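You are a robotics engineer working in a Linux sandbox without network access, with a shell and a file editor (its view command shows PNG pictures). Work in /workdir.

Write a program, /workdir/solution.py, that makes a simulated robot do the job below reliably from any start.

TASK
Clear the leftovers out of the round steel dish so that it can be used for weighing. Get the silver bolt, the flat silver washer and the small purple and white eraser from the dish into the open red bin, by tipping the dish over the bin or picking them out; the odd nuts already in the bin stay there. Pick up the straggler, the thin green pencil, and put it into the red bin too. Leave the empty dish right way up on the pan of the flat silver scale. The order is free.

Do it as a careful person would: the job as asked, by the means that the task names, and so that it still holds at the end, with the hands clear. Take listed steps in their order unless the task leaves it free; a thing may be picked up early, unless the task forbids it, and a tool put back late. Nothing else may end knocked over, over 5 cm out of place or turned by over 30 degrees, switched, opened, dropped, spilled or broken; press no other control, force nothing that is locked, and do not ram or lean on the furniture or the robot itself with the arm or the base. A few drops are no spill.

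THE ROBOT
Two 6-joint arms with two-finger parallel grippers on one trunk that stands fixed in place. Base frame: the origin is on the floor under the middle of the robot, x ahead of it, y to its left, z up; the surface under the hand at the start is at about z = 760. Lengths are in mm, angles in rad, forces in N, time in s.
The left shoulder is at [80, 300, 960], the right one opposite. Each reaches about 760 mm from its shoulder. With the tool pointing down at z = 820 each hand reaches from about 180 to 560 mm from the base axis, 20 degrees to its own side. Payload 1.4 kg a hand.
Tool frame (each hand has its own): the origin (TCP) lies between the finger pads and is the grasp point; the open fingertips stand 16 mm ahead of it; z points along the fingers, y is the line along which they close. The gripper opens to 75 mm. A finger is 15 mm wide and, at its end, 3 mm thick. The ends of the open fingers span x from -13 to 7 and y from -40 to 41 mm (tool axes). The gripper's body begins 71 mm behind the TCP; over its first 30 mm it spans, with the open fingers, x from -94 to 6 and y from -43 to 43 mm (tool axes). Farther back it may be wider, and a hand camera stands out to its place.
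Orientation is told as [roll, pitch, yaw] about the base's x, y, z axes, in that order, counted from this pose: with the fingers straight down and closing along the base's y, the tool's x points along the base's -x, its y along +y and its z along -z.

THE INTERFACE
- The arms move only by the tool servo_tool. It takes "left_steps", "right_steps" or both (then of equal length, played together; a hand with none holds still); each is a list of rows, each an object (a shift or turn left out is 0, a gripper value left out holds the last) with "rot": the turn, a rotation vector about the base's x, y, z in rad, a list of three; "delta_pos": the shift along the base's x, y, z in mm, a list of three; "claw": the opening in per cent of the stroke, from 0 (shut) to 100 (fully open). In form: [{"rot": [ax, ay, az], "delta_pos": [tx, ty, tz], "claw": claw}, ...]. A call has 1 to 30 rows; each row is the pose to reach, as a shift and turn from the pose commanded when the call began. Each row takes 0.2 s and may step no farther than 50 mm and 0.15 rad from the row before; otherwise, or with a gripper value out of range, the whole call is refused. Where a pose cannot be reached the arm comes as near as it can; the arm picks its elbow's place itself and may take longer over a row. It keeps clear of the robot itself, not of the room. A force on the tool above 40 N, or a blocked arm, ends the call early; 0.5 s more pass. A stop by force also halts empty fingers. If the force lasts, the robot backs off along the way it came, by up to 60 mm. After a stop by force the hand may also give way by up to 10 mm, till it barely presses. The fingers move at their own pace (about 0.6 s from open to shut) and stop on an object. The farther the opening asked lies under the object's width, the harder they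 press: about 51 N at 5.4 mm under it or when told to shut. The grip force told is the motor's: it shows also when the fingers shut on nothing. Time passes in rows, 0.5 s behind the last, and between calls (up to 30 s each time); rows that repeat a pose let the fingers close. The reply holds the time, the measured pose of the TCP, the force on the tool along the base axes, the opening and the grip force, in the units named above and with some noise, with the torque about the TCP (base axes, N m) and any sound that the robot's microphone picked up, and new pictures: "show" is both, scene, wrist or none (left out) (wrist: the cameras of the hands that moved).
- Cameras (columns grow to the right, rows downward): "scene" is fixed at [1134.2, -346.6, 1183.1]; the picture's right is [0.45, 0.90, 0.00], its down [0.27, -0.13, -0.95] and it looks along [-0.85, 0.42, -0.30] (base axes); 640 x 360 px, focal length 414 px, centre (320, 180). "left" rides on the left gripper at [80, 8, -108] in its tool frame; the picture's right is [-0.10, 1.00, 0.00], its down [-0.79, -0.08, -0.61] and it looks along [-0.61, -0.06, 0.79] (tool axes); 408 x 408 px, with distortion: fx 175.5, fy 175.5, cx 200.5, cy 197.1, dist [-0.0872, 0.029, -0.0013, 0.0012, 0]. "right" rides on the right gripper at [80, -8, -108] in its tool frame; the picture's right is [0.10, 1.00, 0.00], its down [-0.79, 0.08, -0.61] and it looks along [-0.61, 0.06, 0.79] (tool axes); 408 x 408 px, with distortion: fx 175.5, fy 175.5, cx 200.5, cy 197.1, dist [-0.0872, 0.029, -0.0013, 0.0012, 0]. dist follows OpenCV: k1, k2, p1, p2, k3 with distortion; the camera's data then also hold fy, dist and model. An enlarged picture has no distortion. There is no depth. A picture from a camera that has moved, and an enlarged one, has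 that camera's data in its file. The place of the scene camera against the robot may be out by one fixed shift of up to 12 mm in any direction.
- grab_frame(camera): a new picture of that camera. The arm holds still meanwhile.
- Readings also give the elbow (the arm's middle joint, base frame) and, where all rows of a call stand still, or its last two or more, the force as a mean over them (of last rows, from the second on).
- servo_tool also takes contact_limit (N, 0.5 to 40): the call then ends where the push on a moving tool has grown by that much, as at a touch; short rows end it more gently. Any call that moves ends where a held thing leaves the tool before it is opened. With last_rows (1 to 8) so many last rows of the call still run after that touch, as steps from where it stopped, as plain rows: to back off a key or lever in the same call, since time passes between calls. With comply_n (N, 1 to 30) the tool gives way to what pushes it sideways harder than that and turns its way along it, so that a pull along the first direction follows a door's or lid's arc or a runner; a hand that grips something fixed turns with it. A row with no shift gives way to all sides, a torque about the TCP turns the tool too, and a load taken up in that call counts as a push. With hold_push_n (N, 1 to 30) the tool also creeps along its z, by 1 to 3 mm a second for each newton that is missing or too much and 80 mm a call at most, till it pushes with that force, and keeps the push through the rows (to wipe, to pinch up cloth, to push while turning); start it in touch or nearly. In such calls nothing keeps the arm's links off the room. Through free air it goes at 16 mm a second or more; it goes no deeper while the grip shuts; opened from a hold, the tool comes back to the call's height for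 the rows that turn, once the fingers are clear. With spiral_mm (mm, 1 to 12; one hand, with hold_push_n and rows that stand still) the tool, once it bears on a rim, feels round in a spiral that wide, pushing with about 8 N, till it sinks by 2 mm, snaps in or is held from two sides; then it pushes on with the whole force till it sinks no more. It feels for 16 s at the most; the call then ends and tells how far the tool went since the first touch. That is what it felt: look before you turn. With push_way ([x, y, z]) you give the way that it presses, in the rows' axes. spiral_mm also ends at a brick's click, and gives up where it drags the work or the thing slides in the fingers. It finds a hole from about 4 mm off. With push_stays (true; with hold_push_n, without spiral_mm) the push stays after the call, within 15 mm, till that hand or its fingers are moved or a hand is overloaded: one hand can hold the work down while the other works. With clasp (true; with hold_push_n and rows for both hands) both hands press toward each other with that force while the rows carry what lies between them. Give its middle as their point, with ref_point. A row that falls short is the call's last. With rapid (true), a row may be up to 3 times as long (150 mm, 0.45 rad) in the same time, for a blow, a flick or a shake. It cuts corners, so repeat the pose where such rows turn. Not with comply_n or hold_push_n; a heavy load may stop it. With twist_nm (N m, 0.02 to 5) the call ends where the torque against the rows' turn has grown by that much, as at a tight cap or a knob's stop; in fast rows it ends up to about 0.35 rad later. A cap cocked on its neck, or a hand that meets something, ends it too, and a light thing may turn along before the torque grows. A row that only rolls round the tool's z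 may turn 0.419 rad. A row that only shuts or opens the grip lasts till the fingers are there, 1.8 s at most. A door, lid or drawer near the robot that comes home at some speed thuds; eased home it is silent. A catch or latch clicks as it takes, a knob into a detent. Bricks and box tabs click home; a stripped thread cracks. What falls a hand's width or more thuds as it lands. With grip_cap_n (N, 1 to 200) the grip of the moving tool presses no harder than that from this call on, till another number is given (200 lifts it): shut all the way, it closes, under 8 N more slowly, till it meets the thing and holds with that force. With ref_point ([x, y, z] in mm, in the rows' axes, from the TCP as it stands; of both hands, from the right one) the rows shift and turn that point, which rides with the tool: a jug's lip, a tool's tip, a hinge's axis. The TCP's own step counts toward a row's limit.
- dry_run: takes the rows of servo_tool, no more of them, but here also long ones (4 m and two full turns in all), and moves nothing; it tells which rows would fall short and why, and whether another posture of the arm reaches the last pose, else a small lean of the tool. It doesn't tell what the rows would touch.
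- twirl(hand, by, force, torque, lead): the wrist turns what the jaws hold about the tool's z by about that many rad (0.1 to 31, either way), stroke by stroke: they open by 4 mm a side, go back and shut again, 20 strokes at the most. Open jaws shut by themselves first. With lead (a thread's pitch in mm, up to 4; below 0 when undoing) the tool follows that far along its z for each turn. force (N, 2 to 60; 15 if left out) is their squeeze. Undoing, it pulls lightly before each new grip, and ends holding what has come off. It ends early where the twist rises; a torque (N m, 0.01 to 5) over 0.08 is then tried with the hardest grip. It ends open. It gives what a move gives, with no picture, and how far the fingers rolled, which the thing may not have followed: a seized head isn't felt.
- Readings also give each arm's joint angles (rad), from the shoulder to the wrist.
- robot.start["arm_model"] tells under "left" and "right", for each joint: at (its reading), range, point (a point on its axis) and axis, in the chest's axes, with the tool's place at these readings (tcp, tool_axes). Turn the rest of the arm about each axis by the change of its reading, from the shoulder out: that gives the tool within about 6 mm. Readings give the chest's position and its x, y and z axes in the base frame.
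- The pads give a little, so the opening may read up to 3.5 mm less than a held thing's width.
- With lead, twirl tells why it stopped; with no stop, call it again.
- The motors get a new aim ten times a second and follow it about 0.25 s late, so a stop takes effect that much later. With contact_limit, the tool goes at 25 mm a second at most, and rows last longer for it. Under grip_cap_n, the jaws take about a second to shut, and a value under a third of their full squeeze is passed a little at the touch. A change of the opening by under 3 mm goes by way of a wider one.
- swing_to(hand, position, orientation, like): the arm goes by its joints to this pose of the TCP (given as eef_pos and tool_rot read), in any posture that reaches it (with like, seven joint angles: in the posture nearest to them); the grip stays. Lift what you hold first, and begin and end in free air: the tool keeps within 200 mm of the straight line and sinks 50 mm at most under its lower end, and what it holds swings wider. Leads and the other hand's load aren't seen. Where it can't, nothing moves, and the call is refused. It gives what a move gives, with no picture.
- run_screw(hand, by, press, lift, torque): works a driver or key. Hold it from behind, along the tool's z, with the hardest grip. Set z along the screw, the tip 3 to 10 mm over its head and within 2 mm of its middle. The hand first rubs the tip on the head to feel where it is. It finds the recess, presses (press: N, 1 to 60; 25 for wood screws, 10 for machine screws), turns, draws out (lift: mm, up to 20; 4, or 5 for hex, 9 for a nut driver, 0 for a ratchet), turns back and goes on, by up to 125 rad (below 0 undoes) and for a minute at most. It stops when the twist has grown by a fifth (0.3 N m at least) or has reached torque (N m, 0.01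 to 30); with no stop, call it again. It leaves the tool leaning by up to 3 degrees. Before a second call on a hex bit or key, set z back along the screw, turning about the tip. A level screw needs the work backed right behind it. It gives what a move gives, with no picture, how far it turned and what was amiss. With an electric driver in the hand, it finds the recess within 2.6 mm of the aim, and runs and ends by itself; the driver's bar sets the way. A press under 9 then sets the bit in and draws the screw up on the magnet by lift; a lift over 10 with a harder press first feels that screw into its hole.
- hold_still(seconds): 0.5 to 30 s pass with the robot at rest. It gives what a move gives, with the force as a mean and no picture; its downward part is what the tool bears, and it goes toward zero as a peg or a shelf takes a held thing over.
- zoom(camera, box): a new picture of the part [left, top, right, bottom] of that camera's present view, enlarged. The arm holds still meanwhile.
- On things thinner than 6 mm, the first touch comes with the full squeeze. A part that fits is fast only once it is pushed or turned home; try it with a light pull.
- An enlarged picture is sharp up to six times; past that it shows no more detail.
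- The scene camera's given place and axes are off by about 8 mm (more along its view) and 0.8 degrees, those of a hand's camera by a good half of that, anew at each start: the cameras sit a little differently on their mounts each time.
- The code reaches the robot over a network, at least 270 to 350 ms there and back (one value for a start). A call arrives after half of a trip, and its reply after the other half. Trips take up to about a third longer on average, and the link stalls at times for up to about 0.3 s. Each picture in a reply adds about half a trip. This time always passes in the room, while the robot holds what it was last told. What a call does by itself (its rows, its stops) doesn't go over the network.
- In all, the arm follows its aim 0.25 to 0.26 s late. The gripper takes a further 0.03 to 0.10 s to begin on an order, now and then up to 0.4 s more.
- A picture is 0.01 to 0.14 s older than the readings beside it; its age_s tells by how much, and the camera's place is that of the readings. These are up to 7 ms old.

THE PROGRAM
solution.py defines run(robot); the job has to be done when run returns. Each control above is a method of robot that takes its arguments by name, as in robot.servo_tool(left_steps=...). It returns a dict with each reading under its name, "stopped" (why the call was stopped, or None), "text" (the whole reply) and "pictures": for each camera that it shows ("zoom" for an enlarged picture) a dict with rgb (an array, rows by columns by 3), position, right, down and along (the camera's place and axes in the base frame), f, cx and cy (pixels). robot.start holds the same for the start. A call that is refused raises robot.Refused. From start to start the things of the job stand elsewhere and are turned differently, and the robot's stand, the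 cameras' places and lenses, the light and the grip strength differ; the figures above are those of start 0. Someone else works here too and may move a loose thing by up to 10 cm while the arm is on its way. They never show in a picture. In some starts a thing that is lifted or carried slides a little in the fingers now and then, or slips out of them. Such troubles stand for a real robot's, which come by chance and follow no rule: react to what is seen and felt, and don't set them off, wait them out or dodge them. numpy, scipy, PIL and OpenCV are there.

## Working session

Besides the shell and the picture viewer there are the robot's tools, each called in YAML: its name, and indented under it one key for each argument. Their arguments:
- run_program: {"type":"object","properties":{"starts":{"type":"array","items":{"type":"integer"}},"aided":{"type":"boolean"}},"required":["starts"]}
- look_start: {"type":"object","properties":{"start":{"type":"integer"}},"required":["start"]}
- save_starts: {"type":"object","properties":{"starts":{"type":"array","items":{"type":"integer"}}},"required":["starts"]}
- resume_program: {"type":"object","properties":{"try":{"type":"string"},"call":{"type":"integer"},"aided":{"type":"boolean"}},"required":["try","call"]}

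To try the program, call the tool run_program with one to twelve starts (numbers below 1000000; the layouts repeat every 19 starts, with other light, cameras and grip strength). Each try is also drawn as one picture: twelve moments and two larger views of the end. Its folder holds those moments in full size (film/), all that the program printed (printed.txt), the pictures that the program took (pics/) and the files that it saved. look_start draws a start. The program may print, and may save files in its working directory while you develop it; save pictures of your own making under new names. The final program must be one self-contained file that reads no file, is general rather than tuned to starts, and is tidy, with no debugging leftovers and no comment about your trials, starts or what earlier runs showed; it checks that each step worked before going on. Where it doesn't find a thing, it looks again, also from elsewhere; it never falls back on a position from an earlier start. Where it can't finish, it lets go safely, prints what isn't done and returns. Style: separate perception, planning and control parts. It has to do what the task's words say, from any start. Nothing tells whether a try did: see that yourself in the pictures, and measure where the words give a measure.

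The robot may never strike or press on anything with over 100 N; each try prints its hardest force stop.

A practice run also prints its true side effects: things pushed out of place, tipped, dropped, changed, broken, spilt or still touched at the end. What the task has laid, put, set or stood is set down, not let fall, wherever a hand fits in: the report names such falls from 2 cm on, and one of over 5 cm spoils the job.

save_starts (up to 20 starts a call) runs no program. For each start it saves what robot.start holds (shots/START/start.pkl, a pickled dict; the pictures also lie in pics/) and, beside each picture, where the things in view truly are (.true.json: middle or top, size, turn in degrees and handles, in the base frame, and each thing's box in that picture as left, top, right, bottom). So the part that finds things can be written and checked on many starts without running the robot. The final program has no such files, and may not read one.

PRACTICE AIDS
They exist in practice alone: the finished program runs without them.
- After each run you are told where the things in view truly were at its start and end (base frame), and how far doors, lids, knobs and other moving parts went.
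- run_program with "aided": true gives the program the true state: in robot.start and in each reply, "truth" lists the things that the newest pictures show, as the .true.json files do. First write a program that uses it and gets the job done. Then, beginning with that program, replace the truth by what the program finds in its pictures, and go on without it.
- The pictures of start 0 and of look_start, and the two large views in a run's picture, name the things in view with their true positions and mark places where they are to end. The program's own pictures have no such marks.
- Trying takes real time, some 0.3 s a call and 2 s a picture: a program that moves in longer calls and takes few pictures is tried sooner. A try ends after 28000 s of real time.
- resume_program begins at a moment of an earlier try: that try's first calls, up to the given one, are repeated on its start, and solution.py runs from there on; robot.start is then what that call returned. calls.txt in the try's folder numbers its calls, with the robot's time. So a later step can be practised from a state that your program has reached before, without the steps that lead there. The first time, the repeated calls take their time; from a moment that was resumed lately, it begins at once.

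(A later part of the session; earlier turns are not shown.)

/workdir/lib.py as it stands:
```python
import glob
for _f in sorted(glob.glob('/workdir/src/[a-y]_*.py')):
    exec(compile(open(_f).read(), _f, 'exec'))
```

run_program:
  starts: [1,5,12]
  aided: true

```text
start 1: the program ran to its end; ended at 61 s after 21 calls; force stops 0; side effects: none; picture: runs/004_start1/film.png
truly, at the start (base frame, mm): bolt middle [555.0, 180.0, 783.0], turned -90.0 degrees; parts bin middle [483.0, 402.0, 822.0], turned 1.0 degrees; eraser middle [487.0, 180.0, 780.0], turned -90.0 degrees; washer middle [523.0, 180.0, 775.0], turned -90.0 degrees; pencil middle [426.0, 14.0, 764.0], turned 159.0 degrees; steel parts dish middle [520.0, 180.0, 781.0], turned -90.0 degrees; kitchen scale pan top [518.0, -120.0, 778.0], turned -90.0 degrees; kitchen scale tare button middle [414.0, -175.0, 779.0], slid to -0.0 (shut 0.0, open 2.0); kitchen scale middle [500.0, -120.0, 769.0], turned -90.0 degrees; marker pen middle [665.0, 320.0, 769.0], turned -82.0 degrees; console power switch middle [779.0, -455.0, 821.0], turned to 0.0 degrees (shut 0.0, open 90.0); marker pen middle [715.0, 310.0, 769.0], turned -94.0 degrees; park button middle [708.0, -604.0, 814.0], slid to -0.0 (shut 0.0, open 4.0)
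truly, at the end (base frame, mm): bolt middle [555.0, 180.0, 783.0], turned -90.0 degrees; parts bin middle [483.0, 402.0, 822.0], turned 1.0 degrees; eraser middle [487.0, 180.0, 780.0], turned -90.0 degrees; washer middle [523.0, 180.0, 775.0], turned -90.0 degrees; pencil middle [426.0, 14.0, 764.0], turned 159.0 degrees; steel parts dish middle [520.0, 180.0, 781.0], turned -90.0 degrees; kitchen scale pan top [518.0, -120.0, 778.0], turned -90.0 degrees; kitchen scale tare button middle [414.0, -175.0, 779.0], slid to -0.0 (shut 0.0, open 2.0); kitchen scale middle [500.0, -120.0, 769.0], turned -90.0 degrees; nut middle [482.0, 343.0, 768.0], turned 143.0 degrees; nut middle [482.0, 383.0, 768.0], turned 121.0 degrees; nut middle [515.0, 348.0, 768.0], turned 139.0 degrees; nut middle [518.0, 387.0, 768.0], turned 138.0 degrees; marker pen middle [665.0, 320.0, 769.0], turned -82.0 degrees; marker pen middle [715.0, 310.0, 769.0], turned -94.0 degrees; square peg middle [815.0, -145.0, 797.0], turned -85.0 degrees
truly, parts that move: kitchen scale tare button slides from 0 (shut) to 2 (open) mm: -0 at the start, -0 to -0 on the way, -0 at the end; console power switch turns from 0 (shut) to 90 (open) degrees: 0 at the start, 0 to 0 on the way, 0 at the end; park button slides from 0 (shut) to 4 (open) mm: -0 at the start, -0 to -0 on the way, -0 at the end; servo button slides from 0 (shut) to 4 (open) mm: -0 at the start, -0 to -0 on the way, -0 at the end; upright button slides from 0 (shut) to 4 (open) mm: -0 at the start, -0 to -0 on the way, -0 at the end; joint selector turns from -68 (shut) to 68 (open) degrees: -67.5 at the start, -67.5 to -67.5 on the way, -67.5 at the end
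 left [301.2 298.  973.1] err [-1.3  0.  -4.6] [0.01 0.8  0.  ] F [0.6, -0.3, -2.1] w 74.9 0.1 slack 0.22 None 1.9
 left [ 427.9  298.7 1002. ] err [-2.1 -1.3  2. ] [-0.23 -0.1  -0.13] F [-5.8, -0.8, -4.0] w 74.9 0.1 slack 0.09 None 6.2
 left [440.2 328.4 993.7] err [ 0.2 -1.6  3.7] [-0.08 -0.6  -0.37] F [0.9, -0.1, 1.4] w 74.9 0.1 slack 0.09 None 9.7
 left [440.3 332.4 988.9] err [ 0.3  2.4 -1.1] [0.39 0.18 0.74] F [3.6, -0.1, 1.4] w 74.9 0.2 slack 0.10 None 15.1
 left [466.8 200.2 932.6] err [-3.2  0.2  2.6] [-0.19  0.18 -0.2 ] F [-8.1, 2.6, -2.3] w 74.9 0.1 slack 0.12 None 17.9
 left [498.2 131.8 883.5] err [-1.8  1.8  3.5] [-0.16  0.39 -0.22] F [-5.0, 2.9, -1.0] w 74.9 0.1 slack 0.28 None 20.2
 left [402.2 297.9 997. ] err [ 2.2 -2.1 -3. ] [-0.2   0.32 -0.26] F [4.7, -1.4, 1.2] w 74.9 0.0 slack 0.18 None 23.6
 left [400.1 300.  996.9] err [ 0.1 -0.  -3.1] [0.71 0.43 0.01] F [-0.2, 0.0, -0.4] w 74.9 0.0 slack 0.18 None 27.6
 right [ 479.8 -201.   952.1] err [-0.2 -1.   2.1] [ 0.28 -0.28 -0.01] F [-3.5, -1.0, -1.3] w 75.0 0.1 slack 0.11 None 30.4
 right [ 500.5 -101.2  905.1] err [ 0.5 -1.2  5.1] [ 0.17 -0.5  -0.32] F [0.4, 0.5, 0.3] w 75.0 0.0 slack 0.18 None 32.9
 right [ 441.4 -249.2  926.4] err [ 1.4  0.8 -3.6] [0.11 0.26 0.13] F [6.1, 0.9, 0.4] w 75.0 0.1 slack 0.28 None 37.8
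 right [ 439.6 -250.9  927.3] err [-0.4 -0.9 -2.7] [-0.32  0.47 -0.3 ] F [1.8, 0.5, 0.2] w 75.0 0.0 slack 0.28 None 44.9
 right [ 420.6 -198.8  905. ] err [0.6 1.2 5. ] [-0.08 -0.41  0.29] F [-1.3, -0.5, 1.3] w 75.0 0.0 slack 0.29 None 51.1
 right [ 420.1 -199.3  903. ] err [0.1 0.7 3. ] [-0.06 -0.36  0.18] F [-2.0, -1.0, 0.2] w 0.0 42.2 slack 0.38 None 54.4
 right [ 420.3 -200.7  898.6] err [ 0.3 -0.7 -1.4] [-0.15  0.08 -0.38] F [0.7, 0.6, 0.3] w 0.0 42.0 slack 0.38 None 60.6

start 5: the program ran to its end; ended at 45 s after 15 calls; force stops 0; side effects: none; picture: runs/004_start5/film.png
truly, at the start (base frame, mm): bolt middle [555.0, 33.0, 783.0], turned -90.0 degrees; parts bin middle [459.0, 374.0, 822.0], turned -153.0 degrees; eraser middle [487.0, 33.0, 780.0], turned -90.0 degrees; washer middle [523.0, 33.0, 775.0], turned -90.0 degrees; pencil middle [497.0, -125.0, 764.0], turned 159.0 degrees; steel parts dish middle [520.0, 33.0, 781.0], turned -90.0 degrees; kitchen scale pan top [518.0, -267.0, 778.0], turned -90.0 degrees; kitchen scale tare button middle [414.0, -322.0, 779.0], slid to -0.0 (shut 0.0, open 2.0); kitchen scale middle [500.0, -267.0, 769.0], turned -90.0 degrees; nut middle [422.0, 372.0, 768.0], turned -16.0 degrees; nut middle [407.0, 409.0, 768.0], turned -15.0 degrees; nut middle [452.0, 392.0, 768.0], turned -33.0 degrees; nut middle [434.0, 427.0, 768.0], turned -11.0 degrees; nut middle [464.0, 437.0, 768.0], turned -17.0 degrees; servo button middle [708.0, -450.0, 814.0], slid to -0.0 (shut 0.0, open 4.0); upright button middle [708.0, -501.0, 814.0], slid to -0.0 (shut 0.0, open 4.0)
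truly, at the end (base frame, mm): bolt middle [555.0, 33.0, 783.0], turned -90.0 degrees; parts bin middle [459.0, 374.0, 822.0], turned -153.0 degrees; eraser middle [487.0, 33.0, 780.0], turned -90.0 degrees; washer middle [523.0, 33.0, 775.0], turned -90.0 degrees; pencil middle [497.0, -125.0, 764.0], turned 159.0 degrees; steel parts dish middle [520.0, 33.0, 781.0], turned -90.0 degrees; kitchen scale pan top [518.0, -267.0, 778.0], turned -90.0 degrees; kitchen scale tare button middle [414.0, -322.0, 779.0], slid to -0.0 (shut 0.0, open 2.0); kitchen scale middle [500.0, -267.0, 769.0], turned -90.0 degrees; nut middle [422.0, 372.0, 768.0], turned -16.0 degrees; nut middle [452.0, 392.0, 768.0], turned -33.0 degrees; nut middle [407.0, 409.0, 768.0], turned -15.0 degrees; nut middle [499.0, 369.0, 768.0], turned -50.0 degrees; nut middle [434.0, 427.0, 768.0], turned -11.0 degrees; nut middle [480.0, 408.0, 768.0], turned -46.0 degrees; nut middle [464.0, 437.0, 768.0], turned -17.0 degrees
truly, parts that move: kitchen scale tare button slides from 0 (shut) to 2 (open) mm: -0 at the start, -0 to -0 on the way, -0 at the end; servo button slides from 0 (shut) to 4 (open) mm: -0 at the start, -0 to -0 on the way, -0 at the end; upright button slides from 0 (shut) to 4 (open) mm: -0 at the start, -0 to -0 on the way, -0 at the end
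 left [304.8 302.5 970.2] err [-0.6  0.2 -4.7] [ 0.    0.69 -0.  ] F [-0.2, -0.9, -1.7] w 75.0 0.1 slack 0.24 None 1.9
 left [ 429.4  301.  1000.8] err [-0.6  1.   0.8] [ 0.4  -0.21 -0.25] F [-3.8, 0.2, -1.8] w 75.0 0.0 slack 0.09 None 6.1
 left [439.8 327.7 993.2] err [-0.2 -2.3  3.2] [-0.08 -0.6  -0.43] F [-2.7, -1.1, -1.0] w 75.0 0.1 slack 0.09 None 9.5
 left [440.5 331.2 988.8] err [ 0.5  1.2 -1.2] [0.39 0.18 0.28] F [0.1, 0.3, -1.0] w 75.0 0.2 slack 0.09 None 14.9
 left [466.9 200.3 933.5] err [-3.1  0.3  3.5] [-0.27  0.09 -0.21] F [-3.4, 0.2, -0.6] w 75.0 0.1 slack 0.11 None 17.6
 left [497.2 131.  884.2] err [-2.8  1.   4.2] [-0.23 -0.13 -0.14] F [-4.0, 1.1, -0.5] w 75.0 0.1 slack 0.28 None 19.8
 left [402.  296.1 997.2] err [ 2.  -3.9 -2.8] [-0.37  0.26 -0.7 ] F [3.5, -1.8, 1.3] w 75.0 0.1 slack 0.18 None 23.2
 left [398.9 299.4 999.1] err [-1.1 -0.6 -0.9] [0.49 0.49 0.08] F [-3.3, -1.1, -1.8] w 75.0 0.2 slack 0.18 None 27.2
 right [ 479.2 -201.3  953.2] err [-0.8 -1.3  3.2] [ 0.26 -0.17 -0.07] F [-6.2, -1.7, -1.9] w 74.9 0.0 slack 0.11 None 30.0
 right [500.9 -98.8 908.3] err [0.9 1.2 8.3] [ 0.29 -0.63 -0.31] F [0.1, -1.1, 1.7] w 74.9 0.2 slack 0.18 None 32.5
 right [ 439.9 -249.   925.5] err [-0.1  1.  -4.5] [-0.3   0.75  0.24] F [1.8, 0.3, -1.1] w 74.9 0.0 slack 0.28 None 37.3
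 right [ 440.7 -252.   926.6] err [ 0.7 -2.  -3.4] [-0.15  0.44 -0.59] F [2.8, -0.1, -0.3] w 74.9 0.1 slack 0.28 None 44.3

start 12: the program ran to its end; ended at 61 s after 21 calls; force stops 0; side effects: none; picture: runs/004_start12/film.png
truly, at the start (base frame, mm): bolt middle [555.0, 111.0, 783.0], turned -90.0 degrees; parts bin middle [445.0, 364.0, 822.0], turned 30.0 degrees; eraser middle [487.0, 111.0, 780.0], turned -90.0 degrees; washer middle [523.0, 111.0, 775.0], turned -90.0 degrees; pencil middle [589.0, -2.0, 764.0], turned 168.0 degrees; steel parts dish middle [520.0, 111.0, 781.0], turned -90.0 degrees; kitchen scale pan top [518.0, -189.0, 778.0], turned -90.0 degrees; kitchen scale tare button middle [414.0, -244.0, 779.0], slid to -0.0 (shut 0.0, open 2.0); kitchen scale middle [500.0, -189.0, 769.0], turned -90.0 degrees; marker pen middle [665.0, 251.0, 769.0], turned -82.0 degrees; marker pen middle [715.0, 241.0, 769.0], turned -94.0 degrees; square peg middle [815.0, -214.0, 797.0], turned -85.0 degrees; park button middle [708.0, -604.0, 814.0], slid to -0.0 (shut 0.0, open 4.0); joint selector middle [775.0, -528.0, 821.0], turned to -67.5 degrees (shut -68.0, open 68.0)
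truly, at the end (base frame, mm): bolt middle [555.0, 111.0, 783.0], turned -90.0 degrees; parts bin middle [445.0, 364.0, 822.0], turned 30.0 degrees; eraser middle [487.0, 111.0, 780.0], turned -90.0 degrees; washer middle [523.0, 111.0, 775.0], turned -90.0 degrees; pencil middle [589.0, -2.0, 764.0], turned 168.0 degrees; steel parts dish middle [520.0, 111.0, 781.0], turned -90.0 degrees; kitchen scale pan top [518.0, -189.0, 778.0], turned -90.0 degrees; kitchen scale tare button middle [414.0, -244.0, 779.0], slid to -0.0 (shut 0.0, open 2.0); kitchen scale middle [500.0, -189.0, 769.0], turned -90.0 degrees; nut middle [426.0, 329.0, 768.0], turned 137.0 degrees; nut middle [443.0, 301.0, 768.0], turned 167.0 degrees; nut middle [405.0, 367.0, 768.0], turned 133.0 degrees; nut middle [453.0, 346.0, 768.0], turned 150.0 degrees; nut middle [473.0, 312.0, 768.0], turned 172.0 degrees; nut middle [499.0, 332.0, 768.0], turned 168.0 degrees; nut middle [482.0, 368.0, 768.0], turned 168.0 degrees
truly, parts that move: kitchen scale tare button slides from 0 (shut) to 2 (open) mm: -0 at the start, -0 to -0 on the way, -0 at the end; park button slides from 0 (shut) to 4 (open) mm: -0 at the start, -0 to -0 on the way, -0 at the end; joint selector turns from -68 (shut) to 68 (open) degrees: -67.5 at the start, -67.5 to -67.5 on the way, -67.5 at the end; servo button slides from 0 (shut) to 4 (open) mm: -0 at the start, -0 to -0 on the way, -0 at the end; console power switch turns from 0 (shut) to 90 (open) degrees: 0 at the start, 0 to 0 on the way, 0 at the end
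 left [305.  300.7 969.6] err [-1.2  0.1 -5. ] [-0.    0.74  0.  ] F [-0.2, 0.5, -1.5] w 74.9 0.1 slack 0.24 None 1.9
 left [ 428.9  300.9 1001. ] err [-1.1  0.9  1. ] [-0.29 -0.21 -0.03] F [-5.4, -0.2, -3.1] w 74.9 0.1 slack 0.09 None 6.3
 left [440.4 326.9 993.6] err [ 0.4 -3.1  3.6] [-0.12 -0.65 -0.72] F [0.4, 0.7, 0.8] w 74.9 0.1 slack 0.09 None 9.8
 left [440.5 331.3 988.8] err [ 0.5  1.3 -1.2] [0.14 0.12 0.5 ] F [2.1, -0.5, 1.1] w 74.9 0.0 slack 0.09 None 15.2
 left [468.8 201.  932. ] err [-1.2  1.   2. ] [-0.33 -0.13 -0.21] F [0.1, 0.0, 0.4] w 74.9 0.0 slack 0.11 None 18.1
 left [499.1 131.2 883.5] err [-0.9  1.2  3.5] [-0.44 -0.05 -0.18] F [-4.8, 1.5, -0.2] w 74.9 0.0 slack 0.28 None 20.4
 left [401.6 297.1 996.9] err [ 1.6 -2.9 -3.1] [-0.43  0.2  -0.53] F [4.4, -1.8, 1.7] w 74.9 0.1 slack 0.18 None 23.8
 left [399.5 299.4 997.6] err [-0.5 -0.6 -2.4] [0.32 0.6  0.05] F [1.8, -0.9, 1.3] w 74.9 0.1 slack 0.18 None 27.9
 right [ 479.6 -201.1  953.1] err [-0.4 -1.1  3.1] [ 0.2  -0.47 -0.08] F [-6.3, -2.2, -2.0] w 74.9 0.0 slack 0.11 None 30.7
 right [ 500.3 -100.5  904.4] err [ 0.3 -0.5  4.4] [ 0.27 -0.33 -0.45] F [1.3, 0.1, 0.9] w 74.9 0.1 slack 0.18 None 33.1
 right [ 441.  -249.1  926. ] err [ 1.   0.9 -4. ] [-0.05  0.31  0.41] F [4.3, 0.3, 0.1] w 74.9 0.1 slack 0.28 None 38.0
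 right [ 439.  -252.1  927.3] err [-1.  -2.1 -2.7] [-0.11  0.66 -0.7 ] F [1.2, 0.1, 0.2] w 74.9 0.0 slack 0.28 None 45.0
 right [ 419.5 -198.8  902.8] err [-0.5  1.2  2.8] [-0.06 -0.22  0.45] F [-1.4, -0.2, 1.6] w 74.9 0.1 slack 0.29 None 50.9
 right [ 420.1 -199.   902.1] err [0.1 1.  2.1] [ 0.15 -0.34  0.17] F [-0.7, 0.2, 1.0] w 0.0 35.5 slack 0.37 None 54.1
 right [ 419.6 -201.5  897.1] err [-0.4 -1.5 -2.9] [-0.09  0.56 -0.45] F [0.8, 0.4, 0.3] w 0.0 35.9 slack 0.37 None 60.3
```

```bash
cd /workdir; python3 -c "
import cv2,numpy as np,pickle
def L(i): return pickle.load(open(f'runs/004_start{i}/log.pkl','rb'))
Z={i:[r['pictures']['zoom']['rgb'] for n,k,r in L(i) if n=='zoom'] for i in (1,5,12)}
print({i:[z.shape for z in Z[i]] for i in Z})
f=lambda z: cv2.resize(z,(640,360)) if z.shape[:2]!=(360,640) else z
m=np.vstack([np.hstack([f(Z[i][j]) for j in (0,1)]) for i in (1,5,12)])
cv2.imwrite('v/a.png',m[:,:,::-1])
g=lambda z:(255*(z/255.)**.6).astype('uint8')
m=np.vstack([np.hstack([g(f(Z[i][j])) for i in (1,12)]) for j in (3,4,5)])
cv2.imwrite('v/b.png',m[:,:,::-1])
"
```

```text
{1: [(360, 640, 3), (360, 640, 3), (360, 640, 3), (360, 640, 3), (360, 640, 3), (360, 640, 3)], 5: [(360, 640, 3), (360, 640, 3), (360, 640, 3)], 12: [(360, 640, 3), (360, 640, 3), (360, 640, 3), (360, 640, 3), (360, 640, 3), (360, 640, 3)]}
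```

View /workdir/v/a.png

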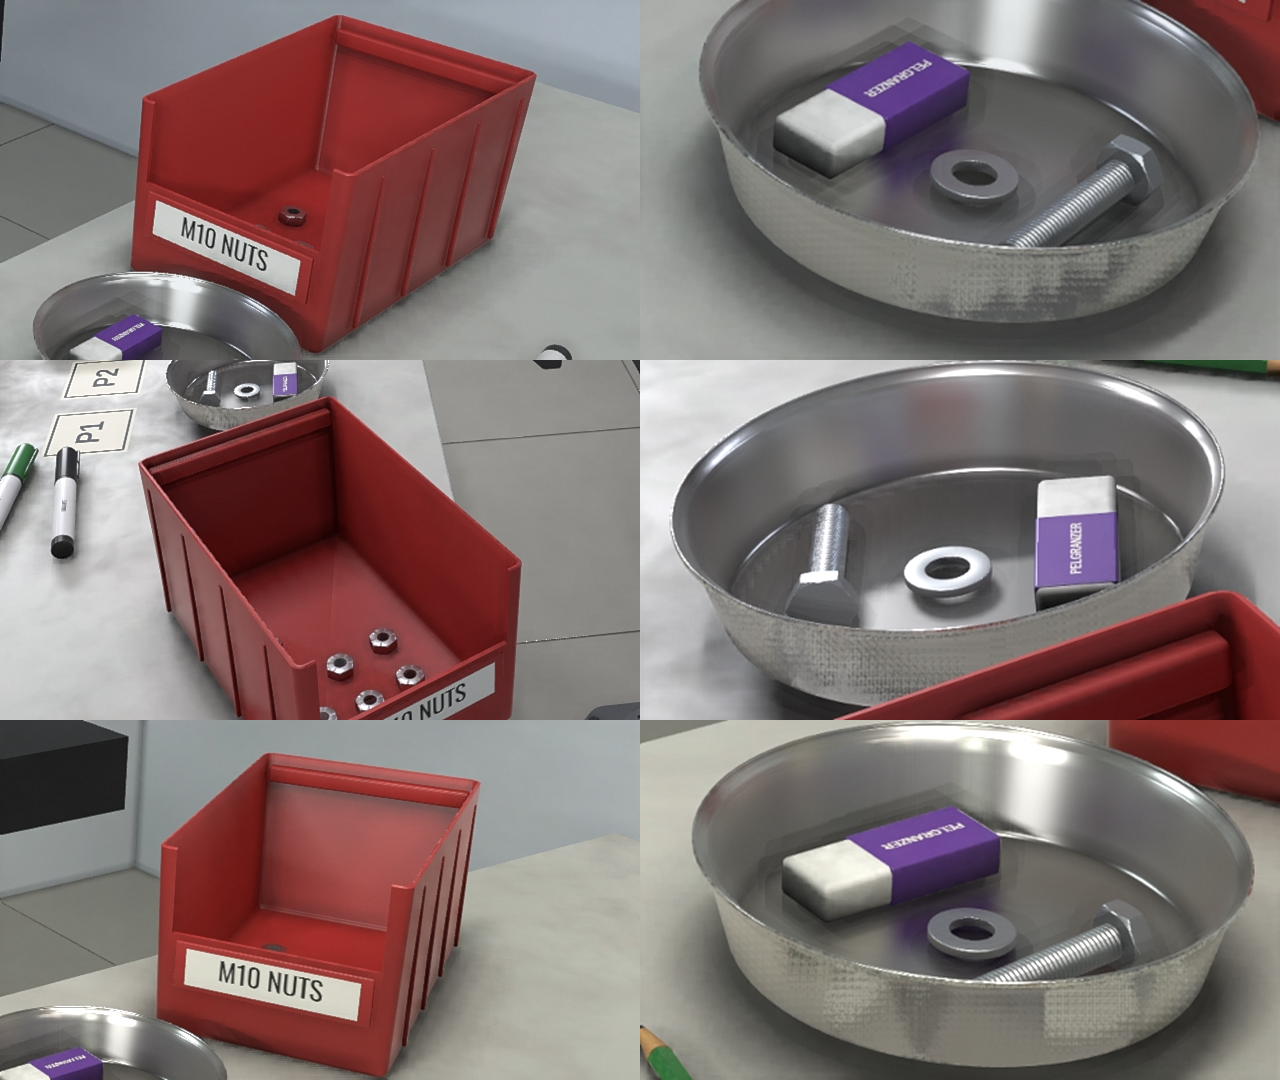

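View /workdir/v/b.png

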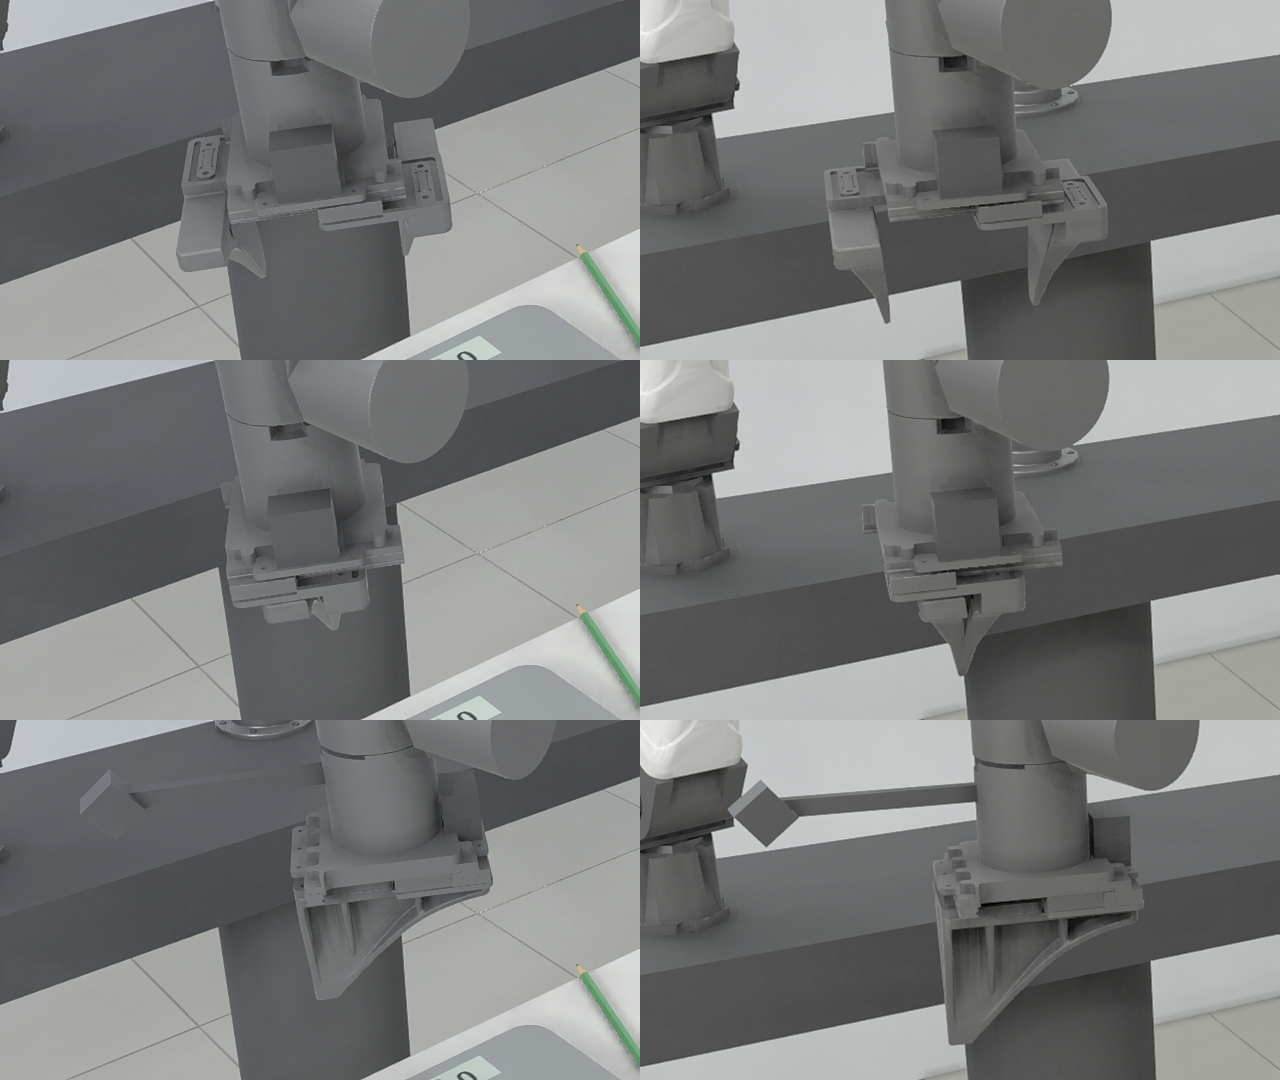

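```bash
cd /workdir; cat > t1.py <<'E'
from lib import *
import pickle
def L(i): return pickle.load(open(f'runs/004_start{i}/log.pkl','rb'))
def proj(p,X):
    d=X-p['position']; z=d@p['along']; return np.stack([p['cx']+p['f']*(d@p['right'])/z,p['cy']+p['f']*(d@p['down'])/z],-1)
from scipy.optimize import minimize
out=[]
t=np.linspace(0,2*np.pi,400)
for i,c,rim in ((12,[520,111],[(693,870),(1253,870),(975,722),(975,983),(760,955),(1190,951),(760,771),(1190,770)]),(5,[520,33],[(671,520),(1225,468),(980,363),(900,631),(740,608),(760,414),(1160,392),(1140,571)])):
    p=[r['pictures']['zoom'] for n,k,r in L(i) if n=='zoom'][1]
    rim=np.array(rim,float)-[640,720 if i==12 else 360]
    def circ(v,r,z): return proj(p,np.stack([v[0]+r*np.cos(t),v[1]+r*np.sin(t),z+0*t],-1))
    f=lambda v: np.linalg.norm(circ(v,v[2],802)[None]-rim[:,None],axis=2).min(1)
    v=min((minimize(lambda v:(f(v)**2).sum(),[c[0]+dx,c[1]+dy,74],method='Nelder-Mead') for dx in(-20,0,20) for dy in (-20,0,20)),key=lambda s:s.fun).x
    print(v,f(v))
    im=cv2.resize(p['rgb'],None,fx=2,fy=2); k=v[2]/74
    for r,z,col in ((74,802,(255,0,0)),(62,774,(0,255,0)),(64,774,(255,255,0)),(62,760,(0,0,255))):
        for u in circ(v,r*k,802-(802-z)*k)[::6]: cv2.circle(im,tuple((u*2).astype(int).tolist()),2,col,-1)
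    out.append(im)
cv2.imwrite('v/a.png',cv2.resize(np.vstack(out)[:,:,::-1],None,fx=.75,fy=.75,interpolation=cv2.INTER_AREA))
E
python3 t1.py
```

```text
[523.75139884 107.49379225  76.55361078] [ 2.5247069   1.72787928  2.0636225  10.30657575 19.68294699  8.74591956
 17.17219894 15.84888367]
[523.16136385  38.30184438  75.28101741] [1.69810518 3.7714226  2.22631896 1.89833383 5.31335482 2.43526829
 3.35699746 5.71883652]
```

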